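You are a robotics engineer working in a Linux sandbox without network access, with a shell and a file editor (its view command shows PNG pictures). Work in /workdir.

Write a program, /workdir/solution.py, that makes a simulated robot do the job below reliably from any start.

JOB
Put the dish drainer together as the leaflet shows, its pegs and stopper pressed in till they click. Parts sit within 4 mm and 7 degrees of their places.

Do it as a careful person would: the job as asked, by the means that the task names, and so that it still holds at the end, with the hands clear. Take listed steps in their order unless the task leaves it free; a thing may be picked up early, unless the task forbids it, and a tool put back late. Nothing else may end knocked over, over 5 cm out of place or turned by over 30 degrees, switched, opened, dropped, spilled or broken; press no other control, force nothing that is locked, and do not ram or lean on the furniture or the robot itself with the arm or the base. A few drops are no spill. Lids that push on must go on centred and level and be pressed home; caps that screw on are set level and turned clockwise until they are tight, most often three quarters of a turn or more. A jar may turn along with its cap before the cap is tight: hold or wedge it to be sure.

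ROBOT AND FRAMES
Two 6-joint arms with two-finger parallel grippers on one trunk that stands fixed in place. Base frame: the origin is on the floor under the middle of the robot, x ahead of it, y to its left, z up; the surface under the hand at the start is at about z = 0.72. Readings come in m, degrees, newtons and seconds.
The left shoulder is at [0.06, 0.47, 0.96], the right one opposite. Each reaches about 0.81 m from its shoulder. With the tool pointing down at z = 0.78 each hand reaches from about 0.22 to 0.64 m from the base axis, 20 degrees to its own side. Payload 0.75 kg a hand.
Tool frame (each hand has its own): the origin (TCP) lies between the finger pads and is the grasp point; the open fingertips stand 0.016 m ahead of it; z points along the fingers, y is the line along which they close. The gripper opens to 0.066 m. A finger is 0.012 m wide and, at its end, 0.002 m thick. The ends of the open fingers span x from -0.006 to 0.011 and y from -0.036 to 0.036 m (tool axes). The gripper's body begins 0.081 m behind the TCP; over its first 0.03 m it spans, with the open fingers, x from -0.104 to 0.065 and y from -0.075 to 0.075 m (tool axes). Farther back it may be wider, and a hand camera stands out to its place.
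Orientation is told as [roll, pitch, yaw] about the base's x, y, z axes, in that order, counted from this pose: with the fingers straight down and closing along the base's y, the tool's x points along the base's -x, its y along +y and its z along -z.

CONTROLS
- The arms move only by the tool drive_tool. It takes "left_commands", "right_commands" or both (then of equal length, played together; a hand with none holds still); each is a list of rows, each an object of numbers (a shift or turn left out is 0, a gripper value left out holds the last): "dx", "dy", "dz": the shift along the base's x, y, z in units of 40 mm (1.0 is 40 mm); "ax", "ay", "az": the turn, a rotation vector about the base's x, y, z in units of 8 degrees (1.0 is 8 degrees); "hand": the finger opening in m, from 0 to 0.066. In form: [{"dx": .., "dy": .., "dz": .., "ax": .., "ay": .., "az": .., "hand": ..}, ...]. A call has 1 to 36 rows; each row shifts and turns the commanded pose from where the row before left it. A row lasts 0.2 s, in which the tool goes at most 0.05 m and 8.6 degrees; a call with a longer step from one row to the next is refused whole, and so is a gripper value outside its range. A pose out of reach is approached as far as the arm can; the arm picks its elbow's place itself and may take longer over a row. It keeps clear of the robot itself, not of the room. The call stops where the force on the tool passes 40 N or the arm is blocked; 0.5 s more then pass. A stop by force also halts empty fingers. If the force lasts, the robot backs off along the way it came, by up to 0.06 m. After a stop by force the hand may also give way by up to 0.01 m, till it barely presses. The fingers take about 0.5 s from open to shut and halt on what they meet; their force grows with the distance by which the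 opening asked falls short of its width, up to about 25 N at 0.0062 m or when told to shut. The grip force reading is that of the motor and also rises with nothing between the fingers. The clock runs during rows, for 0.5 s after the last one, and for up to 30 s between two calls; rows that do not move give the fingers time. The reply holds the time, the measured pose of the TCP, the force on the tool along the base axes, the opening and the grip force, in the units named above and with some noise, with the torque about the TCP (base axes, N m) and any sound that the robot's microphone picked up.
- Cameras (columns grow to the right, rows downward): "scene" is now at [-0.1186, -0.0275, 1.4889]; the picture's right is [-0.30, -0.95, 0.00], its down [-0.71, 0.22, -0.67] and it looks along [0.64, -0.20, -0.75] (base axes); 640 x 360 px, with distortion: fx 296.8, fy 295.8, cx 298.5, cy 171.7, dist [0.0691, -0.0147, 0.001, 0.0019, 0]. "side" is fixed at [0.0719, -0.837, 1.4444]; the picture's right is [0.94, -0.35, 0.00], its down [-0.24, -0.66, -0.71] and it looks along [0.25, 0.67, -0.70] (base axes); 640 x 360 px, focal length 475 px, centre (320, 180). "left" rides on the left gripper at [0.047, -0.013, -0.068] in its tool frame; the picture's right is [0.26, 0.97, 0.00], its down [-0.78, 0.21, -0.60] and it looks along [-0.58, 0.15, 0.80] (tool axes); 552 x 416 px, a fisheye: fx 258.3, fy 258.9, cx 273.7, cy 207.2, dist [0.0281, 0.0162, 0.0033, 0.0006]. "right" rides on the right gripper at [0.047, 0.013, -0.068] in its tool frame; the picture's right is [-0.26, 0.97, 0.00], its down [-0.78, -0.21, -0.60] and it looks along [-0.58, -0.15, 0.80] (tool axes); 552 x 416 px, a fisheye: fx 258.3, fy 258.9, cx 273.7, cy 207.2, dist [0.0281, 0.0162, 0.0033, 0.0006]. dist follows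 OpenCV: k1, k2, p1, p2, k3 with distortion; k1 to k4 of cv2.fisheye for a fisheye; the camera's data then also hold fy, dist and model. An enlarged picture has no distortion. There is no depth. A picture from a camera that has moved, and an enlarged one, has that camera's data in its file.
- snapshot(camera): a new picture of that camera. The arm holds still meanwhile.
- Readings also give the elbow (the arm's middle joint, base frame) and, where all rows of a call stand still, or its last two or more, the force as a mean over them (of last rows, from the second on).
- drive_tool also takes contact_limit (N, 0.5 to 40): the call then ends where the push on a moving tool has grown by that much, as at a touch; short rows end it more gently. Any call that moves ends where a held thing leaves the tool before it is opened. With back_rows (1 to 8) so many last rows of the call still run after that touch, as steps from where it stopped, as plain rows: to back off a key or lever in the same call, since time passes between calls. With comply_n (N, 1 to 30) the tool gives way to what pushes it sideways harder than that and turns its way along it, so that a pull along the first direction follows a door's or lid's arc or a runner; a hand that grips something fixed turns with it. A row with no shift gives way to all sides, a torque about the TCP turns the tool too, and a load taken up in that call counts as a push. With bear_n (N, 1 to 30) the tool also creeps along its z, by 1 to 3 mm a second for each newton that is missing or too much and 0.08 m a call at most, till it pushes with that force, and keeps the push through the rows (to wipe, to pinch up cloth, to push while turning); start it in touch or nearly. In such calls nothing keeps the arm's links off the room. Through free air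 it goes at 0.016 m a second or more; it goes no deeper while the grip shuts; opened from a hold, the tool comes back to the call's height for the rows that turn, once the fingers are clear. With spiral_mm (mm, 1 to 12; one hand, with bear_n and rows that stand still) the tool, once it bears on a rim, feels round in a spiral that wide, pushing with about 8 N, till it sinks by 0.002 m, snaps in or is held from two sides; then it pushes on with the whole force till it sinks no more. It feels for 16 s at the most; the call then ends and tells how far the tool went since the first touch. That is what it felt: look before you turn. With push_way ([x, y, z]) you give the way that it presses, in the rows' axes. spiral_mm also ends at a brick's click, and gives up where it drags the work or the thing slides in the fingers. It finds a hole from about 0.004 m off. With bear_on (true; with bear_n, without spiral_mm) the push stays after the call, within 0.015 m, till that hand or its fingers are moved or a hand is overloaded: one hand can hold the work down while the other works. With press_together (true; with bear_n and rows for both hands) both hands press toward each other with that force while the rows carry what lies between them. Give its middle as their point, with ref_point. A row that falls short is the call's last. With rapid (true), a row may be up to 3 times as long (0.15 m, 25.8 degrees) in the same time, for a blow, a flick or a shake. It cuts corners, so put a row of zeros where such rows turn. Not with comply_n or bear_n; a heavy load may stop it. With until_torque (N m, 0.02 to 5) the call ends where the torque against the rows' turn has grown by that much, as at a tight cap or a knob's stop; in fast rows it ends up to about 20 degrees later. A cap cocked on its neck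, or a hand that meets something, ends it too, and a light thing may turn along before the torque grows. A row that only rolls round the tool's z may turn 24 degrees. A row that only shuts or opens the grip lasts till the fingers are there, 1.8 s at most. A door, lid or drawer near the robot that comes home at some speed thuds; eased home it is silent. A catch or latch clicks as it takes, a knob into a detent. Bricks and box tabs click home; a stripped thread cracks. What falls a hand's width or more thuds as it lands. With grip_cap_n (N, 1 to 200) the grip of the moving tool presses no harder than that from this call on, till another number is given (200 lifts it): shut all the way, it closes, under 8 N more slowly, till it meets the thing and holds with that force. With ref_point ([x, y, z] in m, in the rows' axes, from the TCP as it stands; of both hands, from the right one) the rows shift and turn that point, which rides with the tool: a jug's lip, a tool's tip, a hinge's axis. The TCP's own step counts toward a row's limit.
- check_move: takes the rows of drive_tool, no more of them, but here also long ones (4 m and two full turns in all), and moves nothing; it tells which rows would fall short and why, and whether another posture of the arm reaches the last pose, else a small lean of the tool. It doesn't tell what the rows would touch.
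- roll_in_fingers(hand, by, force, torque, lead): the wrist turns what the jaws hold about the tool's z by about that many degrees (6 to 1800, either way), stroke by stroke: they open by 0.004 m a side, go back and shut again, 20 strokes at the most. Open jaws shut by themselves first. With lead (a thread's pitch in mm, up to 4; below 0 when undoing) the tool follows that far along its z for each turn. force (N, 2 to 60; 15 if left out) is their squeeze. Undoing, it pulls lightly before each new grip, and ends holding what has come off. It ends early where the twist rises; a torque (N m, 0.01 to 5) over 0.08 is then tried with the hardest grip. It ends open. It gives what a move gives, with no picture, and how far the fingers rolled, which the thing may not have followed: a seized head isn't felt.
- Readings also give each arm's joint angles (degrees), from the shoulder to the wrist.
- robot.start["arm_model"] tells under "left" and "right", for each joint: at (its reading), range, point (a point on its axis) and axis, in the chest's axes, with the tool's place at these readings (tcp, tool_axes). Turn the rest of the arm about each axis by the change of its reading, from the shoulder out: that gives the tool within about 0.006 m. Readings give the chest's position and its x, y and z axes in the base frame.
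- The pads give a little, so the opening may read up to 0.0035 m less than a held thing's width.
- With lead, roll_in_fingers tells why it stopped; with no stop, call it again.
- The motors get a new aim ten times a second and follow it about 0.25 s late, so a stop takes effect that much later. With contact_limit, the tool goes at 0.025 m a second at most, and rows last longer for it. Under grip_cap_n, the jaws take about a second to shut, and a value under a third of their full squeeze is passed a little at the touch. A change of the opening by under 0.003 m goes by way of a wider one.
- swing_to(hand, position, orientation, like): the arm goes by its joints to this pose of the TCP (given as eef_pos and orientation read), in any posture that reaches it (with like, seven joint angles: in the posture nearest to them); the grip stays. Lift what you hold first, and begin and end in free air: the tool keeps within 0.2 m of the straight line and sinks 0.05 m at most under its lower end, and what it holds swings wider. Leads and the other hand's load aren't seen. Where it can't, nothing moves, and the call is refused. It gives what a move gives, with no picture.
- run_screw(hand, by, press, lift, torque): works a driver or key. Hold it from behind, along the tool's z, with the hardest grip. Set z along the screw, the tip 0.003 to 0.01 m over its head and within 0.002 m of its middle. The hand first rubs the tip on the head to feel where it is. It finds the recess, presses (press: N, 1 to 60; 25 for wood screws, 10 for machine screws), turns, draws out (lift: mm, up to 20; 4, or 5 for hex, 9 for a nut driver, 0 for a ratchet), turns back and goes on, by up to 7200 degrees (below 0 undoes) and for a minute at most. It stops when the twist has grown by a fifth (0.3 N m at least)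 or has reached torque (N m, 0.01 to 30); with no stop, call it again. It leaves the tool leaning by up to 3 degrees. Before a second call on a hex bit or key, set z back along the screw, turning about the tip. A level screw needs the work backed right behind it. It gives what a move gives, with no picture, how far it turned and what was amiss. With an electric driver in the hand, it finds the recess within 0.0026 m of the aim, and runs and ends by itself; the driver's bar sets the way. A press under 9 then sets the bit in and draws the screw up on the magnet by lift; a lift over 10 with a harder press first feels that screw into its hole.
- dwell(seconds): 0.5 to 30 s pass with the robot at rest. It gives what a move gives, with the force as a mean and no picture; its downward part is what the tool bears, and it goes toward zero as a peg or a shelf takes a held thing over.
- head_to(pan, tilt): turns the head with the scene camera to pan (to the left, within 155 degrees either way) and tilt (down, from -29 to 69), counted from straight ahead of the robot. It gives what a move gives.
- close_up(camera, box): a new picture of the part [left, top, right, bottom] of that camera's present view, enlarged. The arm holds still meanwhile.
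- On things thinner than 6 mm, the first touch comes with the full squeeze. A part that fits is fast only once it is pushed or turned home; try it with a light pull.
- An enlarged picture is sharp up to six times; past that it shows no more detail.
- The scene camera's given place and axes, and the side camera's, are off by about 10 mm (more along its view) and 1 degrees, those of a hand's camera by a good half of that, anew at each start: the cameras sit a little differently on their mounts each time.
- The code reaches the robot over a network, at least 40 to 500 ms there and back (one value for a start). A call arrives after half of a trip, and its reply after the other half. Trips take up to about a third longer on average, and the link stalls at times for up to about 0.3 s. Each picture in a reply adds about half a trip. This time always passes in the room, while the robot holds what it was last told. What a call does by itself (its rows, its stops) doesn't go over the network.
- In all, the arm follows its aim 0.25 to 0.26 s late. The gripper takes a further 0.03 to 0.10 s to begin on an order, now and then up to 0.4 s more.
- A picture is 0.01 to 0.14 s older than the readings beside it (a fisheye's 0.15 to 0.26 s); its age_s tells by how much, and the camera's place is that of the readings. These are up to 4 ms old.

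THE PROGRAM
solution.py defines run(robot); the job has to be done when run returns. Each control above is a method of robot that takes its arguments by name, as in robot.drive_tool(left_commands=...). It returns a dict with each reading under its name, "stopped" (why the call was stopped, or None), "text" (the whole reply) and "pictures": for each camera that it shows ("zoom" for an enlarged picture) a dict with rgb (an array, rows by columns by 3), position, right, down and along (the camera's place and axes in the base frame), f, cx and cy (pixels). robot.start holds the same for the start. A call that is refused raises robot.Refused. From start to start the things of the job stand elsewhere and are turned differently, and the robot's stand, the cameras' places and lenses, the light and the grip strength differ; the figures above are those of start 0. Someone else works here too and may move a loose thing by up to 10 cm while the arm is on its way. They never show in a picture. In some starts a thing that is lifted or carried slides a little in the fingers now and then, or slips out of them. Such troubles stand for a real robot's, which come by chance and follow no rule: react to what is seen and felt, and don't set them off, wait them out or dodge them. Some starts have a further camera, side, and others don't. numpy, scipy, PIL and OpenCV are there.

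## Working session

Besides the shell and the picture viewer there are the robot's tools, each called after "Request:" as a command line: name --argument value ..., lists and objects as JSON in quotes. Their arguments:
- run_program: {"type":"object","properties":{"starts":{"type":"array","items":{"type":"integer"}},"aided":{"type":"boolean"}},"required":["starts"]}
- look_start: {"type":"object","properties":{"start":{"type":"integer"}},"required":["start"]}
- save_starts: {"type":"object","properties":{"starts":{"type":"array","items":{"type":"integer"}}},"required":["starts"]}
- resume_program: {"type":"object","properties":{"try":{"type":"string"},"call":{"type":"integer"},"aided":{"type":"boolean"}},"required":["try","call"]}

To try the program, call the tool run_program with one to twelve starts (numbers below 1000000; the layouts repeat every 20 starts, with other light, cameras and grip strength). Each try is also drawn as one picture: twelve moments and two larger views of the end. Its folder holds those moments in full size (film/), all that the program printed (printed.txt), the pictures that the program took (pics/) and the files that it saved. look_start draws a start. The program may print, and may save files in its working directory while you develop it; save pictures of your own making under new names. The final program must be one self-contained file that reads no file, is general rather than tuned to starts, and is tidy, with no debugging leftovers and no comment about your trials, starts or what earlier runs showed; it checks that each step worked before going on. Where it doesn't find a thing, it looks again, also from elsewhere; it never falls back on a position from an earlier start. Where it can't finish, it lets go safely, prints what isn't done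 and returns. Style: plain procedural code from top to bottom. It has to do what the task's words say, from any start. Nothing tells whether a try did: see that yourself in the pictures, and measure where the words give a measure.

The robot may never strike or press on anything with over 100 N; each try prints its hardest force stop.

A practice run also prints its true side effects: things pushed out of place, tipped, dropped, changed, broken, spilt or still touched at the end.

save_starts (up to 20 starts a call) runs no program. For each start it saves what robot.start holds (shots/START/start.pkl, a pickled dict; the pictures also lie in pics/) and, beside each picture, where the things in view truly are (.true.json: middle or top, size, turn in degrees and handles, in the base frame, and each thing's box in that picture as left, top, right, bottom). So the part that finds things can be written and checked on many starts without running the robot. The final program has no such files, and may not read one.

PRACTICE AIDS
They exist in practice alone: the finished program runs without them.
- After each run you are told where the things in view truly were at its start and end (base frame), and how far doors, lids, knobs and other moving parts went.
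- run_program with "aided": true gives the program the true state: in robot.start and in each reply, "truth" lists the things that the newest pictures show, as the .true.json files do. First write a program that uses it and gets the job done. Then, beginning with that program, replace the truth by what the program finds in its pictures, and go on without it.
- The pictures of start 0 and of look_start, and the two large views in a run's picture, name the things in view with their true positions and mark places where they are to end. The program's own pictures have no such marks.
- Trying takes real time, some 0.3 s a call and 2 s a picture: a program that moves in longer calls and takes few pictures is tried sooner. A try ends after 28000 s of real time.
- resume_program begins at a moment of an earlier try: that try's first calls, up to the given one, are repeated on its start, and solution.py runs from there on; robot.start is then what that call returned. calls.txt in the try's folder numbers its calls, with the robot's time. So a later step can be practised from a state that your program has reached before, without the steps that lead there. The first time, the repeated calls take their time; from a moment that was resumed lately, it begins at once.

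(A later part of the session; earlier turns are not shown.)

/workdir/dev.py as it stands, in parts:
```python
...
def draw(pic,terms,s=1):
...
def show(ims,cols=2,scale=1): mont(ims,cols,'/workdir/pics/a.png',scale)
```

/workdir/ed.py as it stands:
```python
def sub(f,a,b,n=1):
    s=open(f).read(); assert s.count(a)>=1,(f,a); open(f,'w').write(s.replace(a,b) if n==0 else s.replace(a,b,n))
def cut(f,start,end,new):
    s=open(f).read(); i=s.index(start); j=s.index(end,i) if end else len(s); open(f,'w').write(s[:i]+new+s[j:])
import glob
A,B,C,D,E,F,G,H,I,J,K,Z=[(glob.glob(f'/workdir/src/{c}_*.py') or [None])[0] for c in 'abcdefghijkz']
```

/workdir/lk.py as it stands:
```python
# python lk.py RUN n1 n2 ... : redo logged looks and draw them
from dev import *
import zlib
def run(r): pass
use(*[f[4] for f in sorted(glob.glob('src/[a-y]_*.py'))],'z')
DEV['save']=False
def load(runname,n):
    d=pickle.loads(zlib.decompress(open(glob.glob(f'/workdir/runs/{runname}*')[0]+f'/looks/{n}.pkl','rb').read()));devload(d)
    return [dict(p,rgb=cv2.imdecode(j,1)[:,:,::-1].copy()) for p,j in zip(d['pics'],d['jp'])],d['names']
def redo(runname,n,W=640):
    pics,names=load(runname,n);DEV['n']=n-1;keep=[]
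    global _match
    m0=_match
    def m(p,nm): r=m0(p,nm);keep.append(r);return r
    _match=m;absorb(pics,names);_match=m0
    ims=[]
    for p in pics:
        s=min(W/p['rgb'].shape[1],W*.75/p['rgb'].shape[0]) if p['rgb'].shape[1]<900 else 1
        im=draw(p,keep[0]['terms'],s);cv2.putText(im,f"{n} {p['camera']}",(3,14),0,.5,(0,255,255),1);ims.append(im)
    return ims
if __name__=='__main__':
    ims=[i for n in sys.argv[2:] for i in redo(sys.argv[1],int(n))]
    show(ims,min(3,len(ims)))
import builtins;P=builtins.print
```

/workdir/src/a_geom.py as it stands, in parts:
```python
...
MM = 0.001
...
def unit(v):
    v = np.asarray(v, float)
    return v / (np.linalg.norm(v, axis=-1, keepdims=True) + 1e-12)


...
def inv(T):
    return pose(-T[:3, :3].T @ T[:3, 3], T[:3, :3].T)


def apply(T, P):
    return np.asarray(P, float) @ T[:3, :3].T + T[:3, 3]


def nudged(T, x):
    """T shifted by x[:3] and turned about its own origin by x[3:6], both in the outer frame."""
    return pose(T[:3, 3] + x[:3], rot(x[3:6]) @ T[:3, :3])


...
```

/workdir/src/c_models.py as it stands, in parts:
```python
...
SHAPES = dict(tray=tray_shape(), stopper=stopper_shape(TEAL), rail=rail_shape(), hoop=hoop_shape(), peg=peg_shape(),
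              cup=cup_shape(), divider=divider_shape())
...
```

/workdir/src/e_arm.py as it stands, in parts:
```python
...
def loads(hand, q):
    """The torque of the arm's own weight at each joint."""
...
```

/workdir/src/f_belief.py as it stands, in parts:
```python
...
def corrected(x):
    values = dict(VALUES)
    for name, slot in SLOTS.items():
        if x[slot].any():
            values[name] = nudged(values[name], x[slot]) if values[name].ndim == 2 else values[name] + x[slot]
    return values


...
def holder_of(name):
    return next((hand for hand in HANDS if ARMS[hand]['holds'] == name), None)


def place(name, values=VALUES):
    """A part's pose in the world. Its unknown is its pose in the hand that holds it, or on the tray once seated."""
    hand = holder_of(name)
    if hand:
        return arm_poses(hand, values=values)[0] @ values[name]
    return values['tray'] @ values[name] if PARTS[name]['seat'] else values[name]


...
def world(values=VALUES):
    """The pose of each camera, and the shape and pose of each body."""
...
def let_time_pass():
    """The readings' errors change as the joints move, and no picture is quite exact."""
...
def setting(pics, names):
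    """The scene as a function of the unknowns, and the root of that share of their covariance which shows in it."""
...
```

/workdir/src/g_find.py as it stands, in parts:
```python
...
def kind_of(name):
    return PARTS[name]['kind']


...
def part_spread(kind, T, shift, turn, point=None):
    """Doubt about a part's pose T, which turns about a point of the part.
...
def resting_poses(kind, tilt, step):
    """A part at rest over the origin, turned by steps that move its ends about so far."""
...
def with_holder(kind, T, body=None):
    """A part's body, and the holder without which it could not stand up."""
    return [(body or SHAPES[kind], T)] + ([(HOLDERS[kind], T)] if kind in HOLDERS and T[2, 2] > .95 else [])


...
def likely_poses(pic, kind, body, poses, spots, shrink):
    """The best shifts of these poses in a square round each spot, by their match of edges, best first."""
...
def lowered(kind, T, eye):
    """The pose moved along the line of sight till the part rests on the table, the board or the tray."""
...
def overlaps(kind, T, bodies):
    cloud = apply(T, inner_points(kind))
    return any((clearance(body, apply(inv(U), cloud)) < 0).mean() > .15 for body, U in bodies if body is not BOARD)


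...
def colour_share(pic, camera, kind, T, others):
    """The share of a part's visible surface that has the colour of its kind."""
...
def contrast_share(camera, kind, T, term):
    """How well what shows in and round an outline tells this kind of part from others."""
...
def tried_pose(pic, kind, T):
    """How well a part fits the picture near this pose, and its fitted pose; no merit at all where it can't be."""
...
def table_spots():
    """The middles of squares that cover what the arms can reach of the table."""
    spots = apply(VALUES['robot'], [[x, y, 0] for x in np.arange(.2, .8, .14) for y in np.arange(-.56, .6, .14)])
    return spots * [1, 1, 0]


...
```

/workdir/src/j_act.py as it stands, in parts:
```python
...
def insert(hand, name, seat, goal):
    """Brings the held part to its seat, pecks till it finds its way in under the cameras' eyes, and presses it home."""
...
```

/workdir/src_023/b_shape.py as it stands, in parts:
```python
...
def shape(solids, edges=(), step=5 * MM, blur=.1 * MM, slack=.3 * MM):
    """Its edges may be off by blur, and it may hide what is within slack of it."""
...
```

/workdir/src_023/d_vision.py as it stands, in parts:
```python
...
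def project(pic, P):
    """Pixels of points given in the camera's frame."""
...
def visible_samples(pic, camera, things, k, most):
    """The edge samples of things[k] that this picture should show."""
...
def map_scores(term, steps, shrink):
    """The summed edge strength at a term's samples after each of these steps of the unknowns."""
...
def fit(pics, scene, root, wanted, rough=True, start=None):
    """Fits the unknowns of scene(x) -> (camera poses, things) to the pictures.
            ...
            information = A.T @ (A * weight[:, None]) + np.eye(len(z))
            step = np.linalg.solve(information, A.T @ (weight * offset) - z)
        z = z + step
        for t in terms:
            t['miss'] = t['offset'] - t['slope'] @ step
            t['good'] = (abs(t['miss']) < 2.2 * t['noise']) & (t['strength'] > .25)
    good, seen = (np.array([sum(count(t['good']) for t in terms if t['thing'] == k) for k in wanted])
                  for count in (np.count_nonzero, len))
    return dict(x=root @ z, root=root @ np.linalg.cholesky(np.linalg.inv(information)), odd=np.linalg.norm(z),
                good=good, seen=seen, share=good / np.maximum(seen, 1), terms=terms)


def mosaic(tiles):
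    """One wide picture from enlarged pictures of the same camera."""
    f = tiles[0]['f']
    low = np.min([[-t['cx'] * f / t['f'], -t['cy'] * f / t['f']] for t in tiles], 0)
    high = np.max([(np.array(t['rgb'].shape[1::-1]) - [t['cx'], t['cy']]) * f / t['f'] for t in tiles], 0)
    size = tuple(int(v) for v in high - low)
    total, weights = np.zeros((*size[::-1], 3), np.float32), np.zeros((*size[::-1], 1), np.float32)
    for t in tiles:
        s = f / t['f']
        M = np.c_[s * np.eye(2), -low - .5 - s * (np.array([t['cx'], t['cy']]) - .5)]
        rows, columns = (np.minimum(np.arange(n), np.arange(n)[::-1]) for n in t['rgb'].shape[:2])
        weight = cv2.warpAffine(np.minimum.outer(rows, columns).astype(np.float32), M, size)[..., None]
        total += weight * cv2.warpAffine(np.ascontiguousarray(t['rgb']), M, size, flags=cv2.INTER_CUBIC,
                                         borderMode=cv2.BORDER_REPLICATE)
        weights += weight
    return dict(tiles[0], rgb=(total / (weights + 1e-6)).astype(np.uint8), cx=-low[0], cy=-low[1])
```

```bash
cd /workdir; f(){ awk "/$2/{n++} n>=1" runs/024_start$1/out.txt | cut -c1-170 | grep -v "\] L[0-9]* \|fingers\|peck\|PECK\|push\|held\|slant\|RECOVER" | sed 's/  */ /g' | head -$3; echo; }; f 13 TESTDROP 48; f 2 TESTDROP 30;  f 222 "=====..'peg', 0" 30; f 4 "TESTDROP rail" 50
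```

```text
[55 117s] TESTDROP peg 3 0.41 [ 44.73 -196.47 48.54]
[57 120s] PRINT Trouble: test drop
[63 138s] ===== ('peg', 1)
[80 138s] survey 2
[80 138s] surveyed; missing ['peg 3']
[80 138s] LOOKCLOSER [-0. -0.16 -0. ]
[83 168s] LOOKCLOSER [ 0.14 -0.16 -0. ]
[86 172s] LOOKCLOSER [-0. -0.3 -0. ]
[89 180s] LOOKCLOSER [ 0.14 -0.3 -0. ]
[92 189s] LOOKCLOSER [-0. -0.02 -0. ]
[95 197s] PICK right peg 1 cost 2.3 [ 0. 0. 112.] z [-0.38 0.66 -0.64] at [ -35.77 -344.38 0.02] axis [ 0. -0. 1.]
[106 215s] ===== ('peg', 1)
[106 215s] INSERT right peg 1 z [ 0.68 0.38 -0.63] q [ 50. 59. 47. -34. 28. -137.]
[131 277s] drive_tool HEARD snap STOPPED None
[134 283s] SEATED peg 1 [0. 0. 0.] tilt [0. 0.] tray [0. 0.] 0.0
[134 283s] ===== ('peg', 2)
[138 283s] PICK right peg 2 cost 8.1 [ 0. 0. 50.] z [-0.23 0.84 -0.5 ] at [ 24.84 -344.58 -0.35] axis [ 0. -0. 1.]
[150 311s] ===== ('peg', 2)
[150 311s] HANDOVER right 5.5 [ 0. 0. 112.]
[167 346s] ===== ('peg', 2)
[167 346s] INSERT left peg 2 z [ 0.38 -0.25 -0.89] q [-33. 41. 73. 0. 42. -2.]
[187 388s] drive_tool HEARD snap STOPPED None
[190 394s] SEATED peg 2 [0. 0. 0.] tilt [0. 0.] tray [-0.1 -0. ] -0.0
[190 394s] ===== ('peg', 0)
[211 411s] survey 3
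[211 411s] surveyed; missing ['peg 3']
[211 411s] LOOKCLOSER [-0. -0.16 -0. ]
[214 438s] LOOKCLOSER [ 0.14 -0.16 -0. ]
[218 452s] LOOKCLOSER [-0. -0.3 -0. ]
[221 458s] LOOKCLOSER [ 0.14 -0.3 -0. ]
[224 466s] LOOKCLOSER [-0. -0.02 -0. ]
[227 476s] LOOKCLOSER [-0.14 -0.16 -0. ]
[230 485s] LOOKCLOSER [ 0.14 -0.02 -0. ]
[234 496s] LOOKCLOSER [-0.14 -0.3 -0. ]
[237 504s] LOOKCLOSER [ 0.28 -0.15 -0. ]
[240 512s] LOOKCLOSER [-0. -0.44 -0. ]
[243 520s] LOOKCLOSER [ 0.28 -0.29 -0. ]
[246 527s] LOOKCLOSER [ 0.14 -0.44 -0. ]
[249 533s] LOOKCLOSER [-0.14 -0.02 -0. ]
[253 548s] LOOKCLOSER [ 0.28 -0.01 -0. ]
[256 556s] LOOKCLOSER [-0.14 -0.44 -0. ]
[259 562s] LOOKCLOSER [-0. 0.12 -0. ]
[262 574s] LOOKCLOSER [-0.28 -0.16 -0. ]
[265 581s] LOOKCLOSER [ 0.28 -0.43 -0. ]
[268 588s] LOOKCLOSER [ 0.14 0.12 -0. ]
[271 595s] LOOKCLOSER [-0.28 -0.3 -0. ]
[274 604s] LOOKCLOSER [-0.14 0.12 -0. ]
[278 620s] LOOKCLOSER [-0.28 -0.02 -0. ]

[112 305s] TESTDROP peg 1 0.36 [ 87.63 -232.43 65.87]
[114 308s] PRINT Trouble: test drop
[120 328s] ===== ('peg', 1)
[136 328s] survey 2
[136 328s] surveyed; missing ['peg 1']
[136 328s] LOOKCLOSER [ 0.08 -0.25 -0. ]
[139 360s] LOOKCLOSER [ 0.08 -0.11 -0. ]
[140 360s] LOOKCLOSER [ 0.22 -0.25 -0. ]
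[144 380s] LOOKCLOSER [-0.06 -0.25 -0. ]
[147 388s] LOOKCLOSER [ 0.08 -0.39 -0. ]
[150 397s] PICK right peg 3 cost 2.2 [ 0. 0. 112.] z [ 0.2 -0.74 -0.65] at [ 23.46 -343.67 -1.33] axis [ 0. -0.01 1. ]
[162 427s] ===== ('peg', 1)
[162 427s] INSERT right peg 3 z [ 0.66 0.37 -0.65] q [ 41. 61. 42. -13. 32. 22.]
[180 474s] drive_tool HEARD snap STOPPED None
[183 480s] SEATED peg 3 [0. 0. 0.] tilt [0. 0.] tray [ 0.1 -0.2] 0.0
[183 480s] ===== ('peg', 2)
[186 480s] PICK right peg 2 cost 8.1 [ 0. 0. 50.] z [-0.22 0.84 -0.49] at [ -35.55 -343.94 -0.45] axis [-0. -0.01 1. ]
[197 513s] ===== ('peg', 2)
[197 513s] HANDOVER right 5.5 [ 0. 0. 112.]
[204 543s] SWING moved left [-0.01 -1.58 2.28 -0.21 0.07 -0.07]
[214 559s] ===== ('peg', 2)
[214 559s] INSERT left peg 2 z [ 0.43 -0.25 -0.87] q [-36. 55. 47. 4. 48. -9.]
[231 600s] drive_tool HEARD snap STOPPED None
[234 606s] SEATED peg 2 [-0. 0. 0.] tilt [0. 0.] tray [ 0.2 -0.2] 0.0
[234 606s] ===== ('peg', 0)
[254 625s] survey 3
[254 625s] surveyed; missing ['peg 1']
[254 625s] LOOKCLOSER [ 0.08 -0.25 -0. ]
[257 651s] LOOKCLOSER [ 0.08 -0.11 -0. ]
[261 666s] LOOKCLOSER [ 0.22 -0.25 -0. ]

[251 595s] ===== ('peg', 0)
[254 595s] PRINT Trouble: no hand can take the next part
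[262 624s] ===== ('peg', 0)
[278 624s] survey 2
[278 624s] surveyed; missing ['peg 3']
[278 624s] LOOKCLOSER [-0.2 -0.39 -0. ]
[281 654s] LOOKCLOSER [-0.2 -0.53 -0. ]
[284 662s] LOOKCLOSER [-0.06 -0.39 -0. ]
[287 670s] LOOKCLOSER [-0.06 -0.53 -0. ]
[290 678s] PRINT Trouble: no hand can take the next part
[296 700s] ===== ('peg', 0)
[312 700s] survey 3
[312 700s] surveyed; missing ['peg 3']
[312 700s] LOOKCLOSER [-0.2 -0.39 -0. ]
[315 728s] LOOKCLOSER [-0.2 -0.53 -0. ]
[318 736s] LOOKCLOSER [-0.06 -0.39 -0. ]
[321 745s] LOOKCLOSER [-0.06 -0.53 -0. ]
[324 753s] PICK right peg 3 cost 20.7 [ 0. 0. 50.] z [ 0.04 -0.03 -1. ] at [-158.6 -446.35 -8.43] axis [ 0.76 -0.65 0.05]
[336 794s] ===== ('peg', 0)
[336 794s] PUTDOWN right [ 4.01 -458.51 -2.05] [-0.78 -0.62 0. ]
[345 822s] ===== ('peg', 0)
[348 822s] PICK right peg 3 cost 16.0 [ 0. 0. 50.] z [-0.01 -0.01 -1. ] at [ 4.36 -456.67 -5.8 ] axis [-0.79 -0.62 0.02]
[353 853s] PRINT ne 2193, in advance
 return pick_up(*choose_pickup(seat))
 File "solution.py", line 1883, in pick_up
 see_loose(name, [hand])
 ~~~~~~~~~^^^^^^^^^^^^^^
 File "solution.py", line 1830, in see_loose
 if not see(name, cameras, helpers):
 ~~~^^^^^^^^^^^^^^^^^^^^^^^^

[188 404s] TESTDROP rail 2 0.43 [-102.48 187.82 127.29]
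[189 406s] drive_tool HEARD thud STOPPED None
[190 407s] PRINT Trouble: test drop
[198 427s] ===== ('rail', 0)
[214 427s] survey 7
[214 427s] surveyed; missing []
[214 427s] PICK left rail 1 cost 1.4 [ 0. 15. 13.93] z [-0.01 -0.35 -0.94] at [-165.96 -134.9 1.2 ] axis [-0. 0.01 1. ]
[225 477s] ===== ('rail', 0)
[225 477s] INSERT left rail 1 z [ 0.01 -0.34 -0.94] q [-34. 44. 84. -24. 46. 73.]
[249 517s] SEATED rail 1 [-0.8 0.4 -0.2 -0.8 0.4 0.3] tilt [0.1 0.1] tray [ 0.1 -0.1] -0.2
[249 517s] ===== ('rail', 1)
[252 517s] PICK left rail 2 cost 46.0 [ 0. 0. 12.] z [ 0.01 0. -1. ] at [-123.89 189.09 10.58] axis [-1. -0.02 -0.01]
[263 548s] ===== ('rail', 1)
[263 548s] PUTDOWN left [-142.06 452.55 3. ] [ 0.07 -1. 0. ]
[273 577s] ===== ('rail', 1)
[276 577s] PICK left rail 2 cost 46.0 [ 0. 0. 12.] z [ 0.01 0. -1. ] at [-141.03 452.51 0.29] axis [ 0.07 -1. -0. ]
[287 605s] ===== ('rail', 1)
[287 605s] PUTDOWN left [-170.53 508.41 3. ] [ 0.37 -0.93 0. ]
[296 625s] ===== ('rail', 1)
[315 639s] survey 8
[315 639s] surveyed; missing []
[315 639s] PICK left rail 2 cost 46.0 [ 0. 0. 12.] z [ 0.01 0. -1. ] at [-168.19 509.63 -1.84] axis [ 0.36 -0.93 0. ]
[326 686s] ===== ('rail', 1)
[326 686s] PUTDOWN left [-36.76 471.47 3. ] [ 0.07 -1. 0. ]
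[335 708s] ===== ('rail', 1)
[352 716s] survey 9
[352 716s] surveyed; missing []
[352 716s] PICK left rail 2 cost 46.0 [ 0. 0. 12.] z [ 0.01 0.01 -1. ] at [-35.56 470.73 -1.87] axis [ 0.08 -1. -0.01]
[363 766s] ===== ('rail', 1)
[363 766s] PUTDOWN left [ 36.46 470.44 3. ] [ 0.07 -1. 0. ]
[372 786s] PRINT Trouble: no rail gets to its seat
[374 792s] ===== ('rail', 1)
[389 792s] survey 10
[389 792s] surveyed; missing []
[389 792s] PICK left rail 2 cost 46.0 [ 0. 0. 12.] z [ 0.01 -0.01 -1. ] at [ 36.83 470.04 -1.71] axis [ 0.1 -1. 0.01]
[400 844s] ===== ('rail', 1)
[400 844s] PUTDOWN left [ 43.2 463.84 3. ] [ 0.07 -1. 0. ]
[401 852s] PRINT e 1528, in travel
 swing(hand, points[-1])
 ~~~~~^^^^^^^^^^^^^^^^^^
 File "solution.py", line 2377, in swing
 before = chain(h, ARMS[h]['q'])[0]; _swing(h, q); d = difference(chain(h, ARMS[h]['q'])[0], before) / np.repeat([MM, DEG], 3)
 ~~~~~~^^^^^^
 File "solution.py", line 708, in swing
 take_readings(STATE['robot'].swing_to(hand=hand, position=aim[:3, 3].tolist(), orientation=angles.tolist(),
 ~~~~~~~~~~~~~~~~~~~~~~~^^^^^^^^^^^^^^^^^^^^^^^^^^^^^^^^^^^^^^^^^^^^^^^^^^^^^^^^^^^^^^^^^^^^^^
 like=like.tolist()))
 ^^^^^^^^^^^^^^^^^^^
 File "solution.py", line 2311, in f
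 if DEV['clock'] > DEV.get('cap', 1700): raise RuntimeError('time cap')
```

```bash
cd /workdir; cp -r src src_024; head -30 src/a_geom.py; cat dev.py | head -40; cat simstart.py | head -50; nproc
```

```text
from contextlib import suppress
from itertools import islice, product

import numpy as np
import cv2
from scipy.spatial import ConvexHull
from scipy.spatial.transform import Rotation

cv2.setNumThreads(1)
RNG = np.random.default_rng(1)
MM = 0.001
DEG = np.pi / 180
EX, EY, EZ = np.eye(3)


class Trouble(Exception):
    """A step did not go as planned."""


# ---------------------------------------------------------------- geometry

def unit(v):
    v = np.asarray(v, float)
    return v / (np.linalg.norm(v, axis=-1, keepdims=True) + 1e-12)


def rot(v):
    """Rotation matrix of a rotation vector."""
    return cv2.Rodrigues(np.array(v, float))[0]

import glob,sys,time
import numpy as np
np.set_printoptions(precision=2,suppress=True,linewidth=200)
from ld import *
import truthlib
def use(*names):
    g=sys._getframe(1).f_globals
    for n in names:
        f=glob.glob(f'/workdir/src/{n}_*.py')[0]; exec(compile(open(f).read(),f,'exec'),g)
def draw(pic,terms,s=1):
    im=cv2.resize(np.ascontiguousarray(pic['rgb'][:,:,::-1]),None,fx=s,fy=s,interpolation=cv2.INTER_CUBIC)
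    for t in terms:
        if t['pic'] is pic:
            for i,u in enumerate(t['uv']):
                g=t['good'][i] if 'good' in t else True
                if 'miss' in t: u=u+t['normal'][i]*(t['offset'][i]-t['miss'][i])
                cv2.circle(im,tuple(np.round(((u+.5)*s-.5)*4).astype(int).tolist()),3,(0,255,0) if g else (0,0,255),-1,cv2.LINE_AA,2)
    return im
def show(ims,cols=2,scale=1): mont(ims,cols,'/workdir/pics/a.png',scale)
# offline world from truth, for planner tests
from dev import *
def run(r): pass
use(*[f[4] for f in sorted(glob.glob('src/[a-y]_*.py'))],'z')
KIND={'bamboo rail':('rail',12),'plate hoop':('hoop',49),'glass peg':('peg',62),'cup divider':('divider',56),'cutlery cup':('cup',47.5),'drain stopper':('stopper',14.4)}
def offline(i):
    s=pickle.load(open(f'shots/{i}/start.pkl','rb'));th=truthlib.things(i)
    for d in (VALUES,SLOTS,PARTS,STATE): d.clear()
    FIXTURES.clear();start_beliefs(s);STATE['head']=camera_pose(s['pictures']['scene'])
    B=np.add([t['centre'] for t in th if t['name']=='cup divider'][0],[.05,.245,0]);B[2]=.73
    VALUES['robot']=pose(-B)
    for h in HANDS: ARMS[h]['q']=joints_for(h,rest_pose(h))
    for t in th:
        if t['name'] in KIND:
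            k,z=KIND[t['name']];n=f"{k} {sum(p['kind']==k for p in PARTS.values())+1}"
            R=about(2,t['yaw']*DEG+(np.pi/2 if k in('rail','divider','cup') else 0))
            if t['tilt']>20: R=R@about(0,t['tilt']*DEG)
            T=pose(t['centre']-B,R)@pose([0,0,-z*MM]);PARTS[n]=dict(kind=k,known=True,seat=None);believe(n,T,pose_spread(1,1))
            if k in HOLDERS: FIXTURES.append((HOLDERS[k],T))
    return B
2
```

```bash
cd /workdir; cat > /tmp/e.py <<'E'
import sys; sys.path.insert(0,'/workdir')
from ed import *
sub(A,"from scipy.spatial import ConvexHull","from scipy.linalg import eigh\nfrom scipy.spatial import ConvexHull")
sub(D,"return dict(x=root @ z, root=root @ np.linalg.cholesky(np.linalg.inv(information)), odd=np.linalg.norm(z),\n                good=good, seen=seen, share=good / np.maximum(seen, 1), terms=terms)\n",
'''return dict(x=root @ z, z=z, root=root @ np.linalg.cholesky(np.linalg.inv(information)), odd=np.linalg.norm(z),
                good=good, seen=seen, share=good / np.maximum(seen, 1), terms=terms)


def weakest_way(terms):
    """The way of the unknowns for which the least share of the samples that it moves lie on an edge, and that share."""
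    slope = np.concatenate([t['slope'] / t['noise'][:, None] for t in terms])
    good, floor = np.concatenate([t['good'] for t in terms]), 300 * np.eye(slope.shape[1])
    shares, ways = eigh(slope[good].T @ slope[good] + floor, slope.T @ slope + floor)
    return unit(ways[:, 0]), shares[0]


def slid_along(pics, scene, root, wanted, result):
    """Long edges also fit a body that has slid along them, so this tries the other places where the rest may fit."""
    for _ in range(3 if result['terms'] else 0):
        way, share = weakest_way(result['terms'])
        if share > .4:
            break
        steps = np.outer(np.linspace(-9, 9, 361), way)
        score = sum(map_scores(t, steps, 2) for t in result['terms']) - .5 * ((result['z'] + steps) ** 2).sum(1)
        peaks = np.flatnonzero((score > np.roll(score, 1)) & (score >= np.roll(score, -1)))
        best = max((fit(pics, scene, root, wanted, False, root @ (result['z'] + steps[k]))
                    for k in peaks[np.argsort(-score[peaks])[:3]]), key=worth, default=result)
        if worth(best) < worth(result) + 10:
            break
        result = best
    return result


def worth(result):
    return result['good'].sum() - .5 * result['odd'] ** 2
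''')
E
python /tmp/e.py; cat > reg.py <<'E'
# python reg.py RUNGLOB every part nparts : regression of slid_along on logged looks
from lk import *
KIND={'rail':'bamboo rail','hoop':'plate hoop','peg':'glass peg','divider':'cup divider','cup':'cutlery cup','stopper':'drain stopper','tray':'drainer base'}
import lk;G=vars(lk)
def getB(d):
    for n in sorted(int(os.path.basename(f)[:-4]) for f in glob.glob(d+'/looks/[0-9]*.pkl')):
        D=pickle.loads(zlib.decompress(open(f'{d}/looks/{n}.pkl','rb').read()))
        t=[t for t in D['truth'] or [] if t['name']=='drainer base']
        if t: return np.r_[t[0]['centre'][:2],.73]
def err(name,x,tr,B):
    c=apply(place(name,corrected(x)),SHAPES[kind_of(name)]['middle'])+B
    e=[(np.array(t['centre'])-c)/MM for t in tr if t['name']==KIND[kind_of(name)]]
    return min(e,key=np.linalg.norm).round(0) if e else np.full(3,np.nan)
def one(d,n,B,always=False):
    D=pickle.loads(zlib.decompress(open(f'{d}/looks/{n}.pkl','rb').read()))
    if 'finger' in D['names'][0]: return
    pics,names=load(d[5:],n);let_time_pass();t0=time.time()
    r=G['_match'](pics,names)
    if not r['terms']: return
    t1=time.time();lam=weakest_way(r['terms'])[1];scene,root=setting(pics,names)
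    r2=slid_along(pics,scene,root,list(range(len(names))),r);t2=time.time()
    e1,e2=(err(names[-1],q['x'],D['truth'],B) if names[-1]!='tray' else np.zeros(3) for q in(r,r2))
    if always or r2 is not r or np.linalg.norm(e1)>7 and np.linalg.norm(e1)<60: P(d[5:8],d[-3:],n,names[-1],'*'*bool(holder_of(names[-1])),''.join(p['camera'][0] for p in pics),f"lam {lam:.2f} good {r['good'].sum()}/{r['seen'].sum()} odd {r['odd']:.1f}",e1,*(["->",f"lam {weakest_way(r2['terms'])[1]:.2f} {r2['good'].sum()}/{r2['seen'].sum()} odd {r2['odd']:.1f}",e2] if r2 is not r else []),flush=True)
    return lam,t1-t0,t2-t1
if __name__=='__main__':
    if ':' in sys.argv[1]:
        for a in sys.argv[1:]:
            r,ns=a.split(':');d=glob.glob(f'runs/{r}')[0];B=getB(d)
            for n in ns.split(','): one(d,int(n),B,True)
    else:
        S=[]
        for d in sorted(glob.glob(f'runs/{sys.argv[1]}*'))[int(sys.argv[3])::int(sys.argv[4])]:
            B=getB(d)
            for n in sorted(int(os.path.basename(f)[:-4]) for f in glob.glob(d+'/looks/[0-9]*.pkl'))[13::int(sys.argv[2])]: S.append(one(d,n,B))
        S=np.array([s for s in S if s]);P(len(S),'lam pct',np.percentile(S[:,0],[5,10,25,50,75]),'time',S[:,1:].mean(0))
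E
python reg.py 024_start19:34,35,36,38,41,43,50 024_start12:78,80,81,82 024_start5:27,28,30,43
```

```text
024 t19 34 rail 1 * lsr lam 0.08 good 1087/1699 odd 5.8 [ 1. 16. -2.] -> lam 0.46 1359/1697 odd 6.8 [ 0. -0. -1.]
024 t19 35 rail 1 * lsr lam 0.20 good 1104/1674 odd 1.8 [ 0. 17.  0.]
024 t19 36 rail 1 * lsr lam 0.21 good 1017/1507 odd 2.6 [ 1. 16.  1.]
024 t19 38 rail 1 * lsr lam 0.21 good 1180/1655 odd 1.9 [ 0. 16.  0.]
024 t19 41 rail 1 * lsr lam 0.26 good 1143/1663 odd 1.7 [ 0. 17. -0.]
024 t19 43 rail 1 * lsr lam 0.09 good 1127/1748 odd 2.7 [  0. -16.   1.]
024 t19 50 rail 1 * lsr lam 0.16 good 1002/1609 odd 1.4 [  1. -18.  -0.]
024 t12 78 divider 1  rsl lam 0.51 good 1215/1646 odd 2.4 [ 0.  2. -8.]
024 t12 80 stopper 1  s lam 1.00 good 152/158 odd 0.2 [-1.  1.  0.]
024 t12 81 divider 1  rs lam 0.58 good 521/694 odd 2.6 [-0.  2. -7.]
024 t12 82 divider 1  rs lam 0.64 good 571/695 odd 3.1 [ 1.  1. -1.]
024 rt5 27 cup 1  r lam 0.78 good 107/128 odd 1.7 [-4.  4.  4.]
024 rt5 28 cup 1  r lam 0.43 good 22/73 odd 3.3 [-12.   6.   4.]
024 rt5 30 cup 1  r lam 0.09 good 7/70 odd 0.1 [-15.   7.   3.]
024 rt5 43 cup 1  r lam 0.20 good 33/157 odd 4.3 [-15.   5.   4.]
```

```bash
cd /workdir; cat > /tmp/e.py <<'E'
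import sys; sys.path.insert(0,'/workdir')
from ed import *
cut(D,"def weakest_way","def mosaic",'''def weakest_way(terms):
    """That step of the unknowns, about a pixel long, which moves the least share of fitting samples; and this share."""
    slope, good, noise = (np.concatenate([t[key] for t in terms]) for key in ('slope', 'good', 'noise'))
    weighted, floor = slope / noise[:, None], 30 * np.eye(slope.shape[1])
    shares, ways = eigh(weighted[good].T @ weighted[good] + floor, weighted.T @ weighted + floor)
    return ways[:, 0] / (np.percentile(abs(slope @ ways[:, 0]), 95) + 1e-9), shares[0]


def worth(result):
    return result['good'].sum() - 4 * result['odd']


def slid_along(pics, scene, root, wanted, result):
    """Long edges also fit a body that has slid along them, so this tries the other places where the rest may fit."""
    for _ in range(3 if result['terms'] else 0):
        way, share = weakest_way(result['terms'])
        if share > .35:
            break
        steps = np.outer(np.arange(-90, 91), way)
        score = sum(map_scores(t, steps, 2) for t in result['terms']) - 2 * np.linalg.norm(result['z'] + steps, axis=1)
        peaks = np.flatnonzero((score > np.roll(score, 1)) & (score >= np.roll(score, -1)))
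        best = max((fit(pics, scene, root, wanted, False, root @ (result['z'] + steps[k]))
                    for k in peaks[np.argsort(-score[peaks])[:3]]), key=worth, default=result)
        if worth(best) < worth(result) + 15:
            break
        result = best
    return result


''')
E
python /tmp/e.py; python reg.py 024_start19:34,35,36,38,41,43,50 024_start12:78,80,81,82 024_start5:27,28,30,43
```

```text
024 t19 34 rail 1 * lsr lam 0.07 good 1087/1699 odd 5.8 [ 1. 16. -2.] -> lam 0.24 1364/1697 odd 6.9 [ 0. -0. -1.]
024 t19 35 rail 1 * lsr lam 0.11 good 1104/1674 odd 1.8 [ 0. 17.  0.] -> lam 0.28 1219/1661 odd 18.2 [0. 0. 0.]
024 t19 36 rail 1 * lsr lam 0.13 good 1017/1507 odd 2.6 [ 1. 16.  1.]
024 t19 38 rail 1 * lsr lam 0.14 good 1180/1655 odd 1.9 [ 0. 16.  0.] -> lam 0.33 1268/1663 odd 13.6 [ 0. -0.  0.]
024 t19 41 rail 1 * lsr lam 0.10 good 1143/1663 odd 1.7 [ 0. 17. -0.]
024 t19 43 rail 1 * lsr lam 0.04 good 1127/1748 odd 2.7 [  0. -16.   1.] -> lam 0.15 1264/1721 odd 13.6 [ 0. -1. -0.]
024 t19 50 rail 1 * lsr lam 0.12 good 1002/1609 odd 1.4 [  1. -18.  -0.]
024 t12 78 divider 1  rsl lam 0.30 good 1215/1646 odd 2.4 [ 0.  2. -8.]
024 t12 80 stopper 1  s lam 0.98 good 152/158 odd 0.2 [-1.  1.  0.]
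024 t12 81 divider 1  rs lam 0.45 good 521/694 odd 2.6 [-0.  2. -7.]
024 t12 82 divider 1  rs lam 0.59 good 571/695 odd 3.1 [ 1.  1. -1.]
024 rt5 27 cup 1  r lam 0.68 good 107/128 odd 1.7 [-4.  4.  4.]
024 rt5 28 cup 1  r lam 0.27 good 22/73 odd 3.3 [-12.   6.   4.]
024 rt5 30 cup 1  r lam 0.01 good 7/70 odd 0.1 [-15.   7.   3.]
024 rt5 43 cup 1  r lam 0.07 good 33/157 odd 4.3 [-15.   5.   4.]
```

```bash
cd /workdir; (python reg.py "02[34]" 5 0 2 > /tmp/r0.txt 2>&1 & python reg.py "02[34]" 5 1 2 > /tmp/r1.txt 2>&1; wait); cat /tmp/r0.txt /tmp/r1.txt | sed 's/  */ /g' | cut -c1-150
```

```text
023 240 45 rail 1 l lam 0.25 good 165/221 odd 0.8 [ 4. 34. 0.]
023 240 50 rail 1 * lsr lam 0.30 good 1151/1644 odd 2.6 [ -0. -34. 2.]
023 240 55 rail 1 ls lam 0.14 good 349/483 odd 0.7 [ 1. 34. 0.]
023 240 60 rail 1 r lam 0.42 good 186/224 odd 0.3 [ 1. 34. 1.]
023 240 65 rail 1 * rsl lam 0.48 good 1303/1747 odd 1.8 [-0. 34. -1.]
023 240 70 rail 1 * rsl lam 0.47 good 1178/1623 odd 2.2 [ 0. 34. 1.]
023 240 75 rail 1 * rsl lam 0.37 good 1139/1672 odd 2.1 [ 0. 34. 2.]
023 240 80 rail 1 * rsl lam 0.34 good 1197/1735 odd 1.9 [ -0. -34. 1.]
023 240 85 rail 1 * rsl lam 0.40 good 1188/1668 odd 1.6 [ 0. -35. 1.]
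023 240 125 rail 1 s lam 0.49 good 258/350 odd 0.2 [ 1. 34. -1.]
023 249 20 stopper 1 r lam 0.93 good 69/72 odd 0.8 [ 4. -3. -6.]
023 252 170 cup 1 r lam 0.09 good 151/338 odd 6.1 [6. 2. 2.] -> lam 0.35 202/339 odd 9.1 [4. 2. 3.]
024 t11 55 rail 1 s lam 0.12 good 72/266 odd 3.4 [-200. 170. 3.] -> lam 0.39 188/350 odd 9.2 [-200. 170. 6.]
024 rt2 35 stopper 1 * rsl lam 0.46 good 582/736 odd 1.1 [ 1. -1. -11.]
024 rt2 50 stopper 1 * rsl lam 0.61 good 552/707 odd 0.9 [ 2. -2. -9.]
024 rt3 50 rail 2 s lam 0.67 good 245/350 odd 0.5 [ 33. -19. -45.]
024 rt5 30 cup 1 r lam 0.01 good 8/69 odd 3.4 [-15. 7. 3.]
024 rt5 35 cup 1 r lam 0.13 good 85/112 odd 3.1 [-11. 6. -2.]
024 rt5 40 cup 1 rs lam 0.29 good 361/637 odd 1.8 [-5. 4. 7.]
024 rt5 45 cup 1 r lam 0.29 good 129/248 odd 1.9 [-4. 6. 4.]
255 lam pct [0.08 0.28 0.43 0.61 0.78] time [0.83 0.13]
023 243 15 rail 1 s lam 0.16 good 304/350 odd 1.7 [ 6. 3. -9.]
023 243 25 rail 1 s lam 0.34 good 309/350 odd 1.2 [ 7. 3. -11.]
023 248 105 peg 3 * rsl lam 0.32 good 964/1325 odd 2.3 [ 1. -1. 0.] -> lam 0.46 983/1327 odd 2.5 [ 1. -1. 0.]
023 250 20 stopper 1 r lam 0.91 good 159/163 odd 4.9 [ 2. 1. -8.]
023 259 80 rail 2 s lam 0.01 good 55/316 odd 0.1 [-29. 0. -8.]
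023 259 85 peg 3 rs lam 0.07 good 393/557 odd 2.3 [ 7. -2. 0.]
024 t12 50 cup 1 r lam 0.11 good 61/265 odd 1.3 [-2. -2. -3.] -> lam 0.17 133/273 odd 9.2 [-2. -2. -3.]
024 t12 90 divider 1 rs lam 0.02 good 78/307 odd 2.1 [ 54. -36. -56.] -> lam 0.18 140/307 odd 5.6 [ 62. -24. -57.]
024 t19 35 rail 1 * lsr lam 0.11 good 1103/1675 odd 1.8 [ 0. 17. 0.] -> lam 0.27 1215/1661 odd 18.2 [0. 0. 0.]
024 t19 40 rail 1 * lsr lam 0.09 good 1168/1679 odd 1.4 [ 0. 16. -0.]
024 t19 45 rail 1 * lsr lam 0.11 good 1043/1691 odd 2.5 [ -0. -17. 1.]
024 t19 50 rail 1 * lsr lam 0.13 good 1004/1610 odd 1.5 [ 1. -18. -0.]
024 t19 55 rail 1 * lsr lam 0.18 good 876/1432 odd 2.1 [ -0. -16. 1.] -> lam 0.05 954/1410 odd 11.0 [-0. -0. -0.]
024 rt6 35 stopper 1 s lam 0.69 good 71/100 odd 0.4 [ 5. -2. -7.]
024 rt6 55 stopper 1 s lam 0.79 good 71/100 odd 0.2 [ 6. -2. -8.]
293 lam pct [0.11 0.27 0.44 0.64 0.81] time [0.86 0.14]
```

```bash
cd /workdir; cat > q.py <<'E'
from lk import *
ims=[]
for r,s,c in (('024_start13','s2',(.603-.485,-.19-.02,.006)),('024_start2','s2',(.698-.535,-.249+.03,.002)),('024_start6','s2',(.469-.535,-.183-.02,.014)),('024_start19','s2',(.38-.435,.329-.07,.048))):
    pics,_=load(r if r!='024_start2' else '024_start2/',s);p=pics[0]
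    u,v=project(p,apply(inv(world()[0]['scene']),np.array(c))).astype(int)
    ims.append(cv2.resize(np.ascontiguousarray(p['rgb'][max(0,v-130):v+130,u-170:u+170,::-1]),None,fx=1.5,fy=1.5))
show(ims,4)
E
python q.py; grep -c . runs/024_start13/calls.txt; ls runs/024_start13/pics | sed -n '95,125p' | tr '\n' ' '
```

```text
370
095_zoom.json 095_zoom.png 099_zoom.json 099_zoom.png 102_zoom.json 102_zoom.png 106_zoom.json 106_zoom.png 110_zoom.json 110_zoom.png 113_zoom.json 113_zoom.png 117_zoom.json 117_zoom.png 118_zoom.json 118_zoom.png 120_zoom.json 120_zoom.png 122_right.json 122_right.png 126_right.json 126_right.png 134_zoom.json 134_zoom.png 135_zoom.json 135_zoom.png 136_zoom.json 136_zoom.png 139_zoom.json 139_zoom.png 140_zoom.json Traceback (most recent call last):
  File "/workdir/q.py", line 4, in <module>
    pics,_=load(r if r!='024_start2' else '024_start2/',s);p=pics[0]
           ~~~~^^^^^^^^^^^^^^^^^^^^^^^^^^^^^^^^^^^^^^^^^^^
  File "/workdir/lk.py", line 8, in load
    d=pickle.loads(zlib.decompress(open(glob.glob(f'/workdir/runs/{runname}*')[0]+f'/looks/{n}.pkl','rb').read()));devload(d)
                                   ~~~~^^^^^^^^^^^^^^^^^^^^^^^^^^^^^^^^^^^^^^^^^^^^^^^^^^^^^^^^^^^^^^^^^^
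FileNotFoundError: [Errno 2] No such file or directory: '/workdir/runs/024_start2/looks/looks/s2.pkl'
```

View /workdir/pics/a.png

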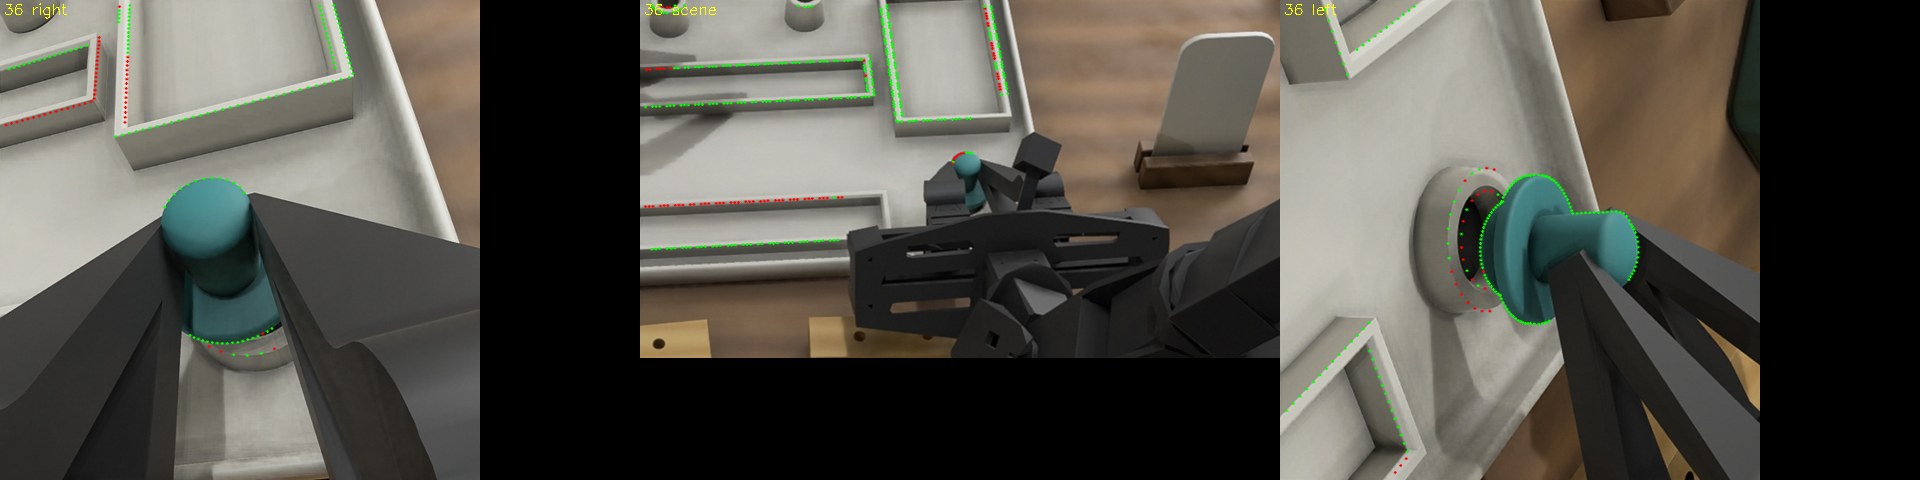

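```bash
cd /workdir; python - <<'E'
from ed import *
sub('lk.py',"glob.glob(f'/workdir/runs/{runname}*')[0]","sorted(glob.glob(f'/workdir/runs/{runname}*'),key=len)[0]")
sub('q.py',"r if r!='024_start2' else '024_start2/'","r")
E
python q.py
```

```text
(no output)
```

View /workdir/pics/a.png

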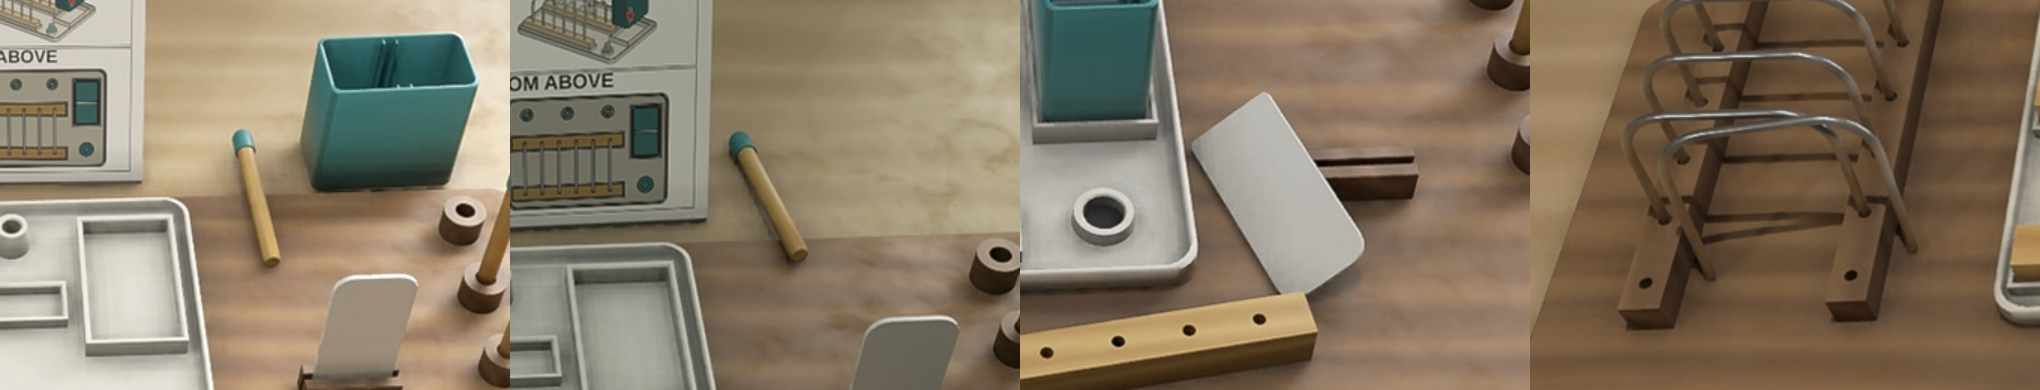

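```bash
cd /workdir; cat > q.py <<'E'
from lk import *
import lk;G=vars(lk)
for r,c in (('024_start13',(.603-.485,-.19-.02,.006)),('024_start2',(.698-.535,-.249+.03,.002))):
    pics,_=load(r,'s2');p=pics[0];eye=world()[0]['scene'][:3,3];t0=time.time()
    poses=resting_poses('peg',(90,0),6*MM);P(len(poses))
    for i,T in enumerate(islice(likely_poses(p,'peg',SHAPES['peg'],poses,table_spots(),4),2000)):
        T=lowered('peg',T,eye);m=apply(T,SHAPES['peg']['middle'])
        if np.linalg.norm(m-c)<.025:
            cam=world()[0]['scene'];o=list(world()[1].values())
            P(i,m/MM,T[:3,2],colour_share(p,cam,'peg',T,o),overlaps('peg',T,o),len(visible_samples(p,cam,[(SHAPES['peg'],T)]+o,0,100)),tried_pose(p,'peg',T)[0])
            G['k']=G.get('k',0)+1
            if G['k']%6==0: break
    P(time.time()-t0)
E
python q.py
```

```text
66
2 [ 118.27 -209.35    5.95] [1.   0.05 0.  ] 0.5853658536585366 False 100 0.4746273722112763
9 [ 118.27 -209.35    5.95] [ 1.   -0.05  0.  ] 0.2926829268292683 False 100 0
50 [  96.3  -209.11    6.95] [-1.   -0.05  0.  ] 0.0 False 100 0
58 [ 118.27 -209.35    5.95] [0.99 0.14 0.  ] 0.36585365853658536 False 100 0
128 [  96.3  -209.11    6.95] [-1.    0.05  0.  ] 0.0 False 100 0
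163 [  96.3  -212.61    6.95] [-0.99 -0.14  0.  ] 0.0 False 100 0
6.560287952423096
66
2 [ 160.22 -216.6     5.95] [0.99 0.14 0.  ] 0.7195121951219512 False 100 0.5863919538793922
4 [ 153.22 -218.56    5.95] [0.99 0.14 0.  ] 0.2804878048780488 False 100 0
6 [ 153.22 -218.56    5.95] [0.97 0.24 0.  ] 0.3902439024390244 False 100 0
7 [ 156.72 -216.6     5.95] [0.97 0.24 0.  ] 0.45121951219512196 False 100 0.5863919538793922
14 [ 153.22 -218.56    5.95] [1.   0.05 0.  ] 0.12195121951219512 False 100 0
23 [ 156.72 -216.6     5.95] [1.   0.05 0.  ] 0.2804878048780488 False 100 0
6.855648994445801
```

```bash
cd /workdir; cat > q.py <<'E'
from lk import *
import lk;G=vars(lk);ims=[]
for r,c in (('024_start13',(.603-.485,-.19-.02,.006)),('024_start2',(.698-.535,-.249+.03,.002))):
    pics,_=load(r,'s2');p=pics[0];eye=world()[0]['scene'][:3,3]
    poses=resting_poses('peg',(90,0),6*MM)
    T=lowered('peg',list(islice(likely_poses(p,'peg',SHAPES['peg'],poses,[np.array(c)*[1,1,0]],4),1))[0],eye)
    cam=world()[0]['scene'];o=list(world()[1].values());kind='peg'
    for it in range(2):
        root = part_spread(kind, T, 4, 7);root[2]*=.5
        res=fit([p], lambda x: ([cam], with_holder(kind, nudged(T, x)) + o), root, [0]);T=nudged(T,res['x'])
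        P(apply(T,SHAPES['peg']['middle'])/MM,T[:3,2],res['share'],res['good'],colour_share(p,cam,kind,T,o),contrast_share(cam,kind,T,res['terms'][0]),res['odd'])
    u,v=project(p,apply(inv(cam),np.array(c))).astype(int);im=draw(p,res['terms'],4);ims.append(im[4*v-260:4*v+260,4*u-200:4*u+200])
show(ims,2)
E
python q.py
```

```text
[ 118.36 -209.63    5.73] [ 1.    0.05 -0.01] [0.63] [100] 0.5487804878048781 0.6068376068376068 0.7407473845076402
[ 118.4  -209.67    5.69] [ 1.    0.05 -0.01] [0.66] [104] 0.5487804878048781 0.6410256410256411 0.02783105229061824
[ 163.38 -219.19    3.89] [ 0.98  0.15 -0.1 ] [0.75] [119] 0.5609756097560976 0.7863247863247863 1.45269627830809
[ 163.59 -219.2     3.78] [ 0.98  0.15 -0.1 ] [0.75] [119] 0.5609756097560976 0.7863247863247863 0.06291602929863431
```

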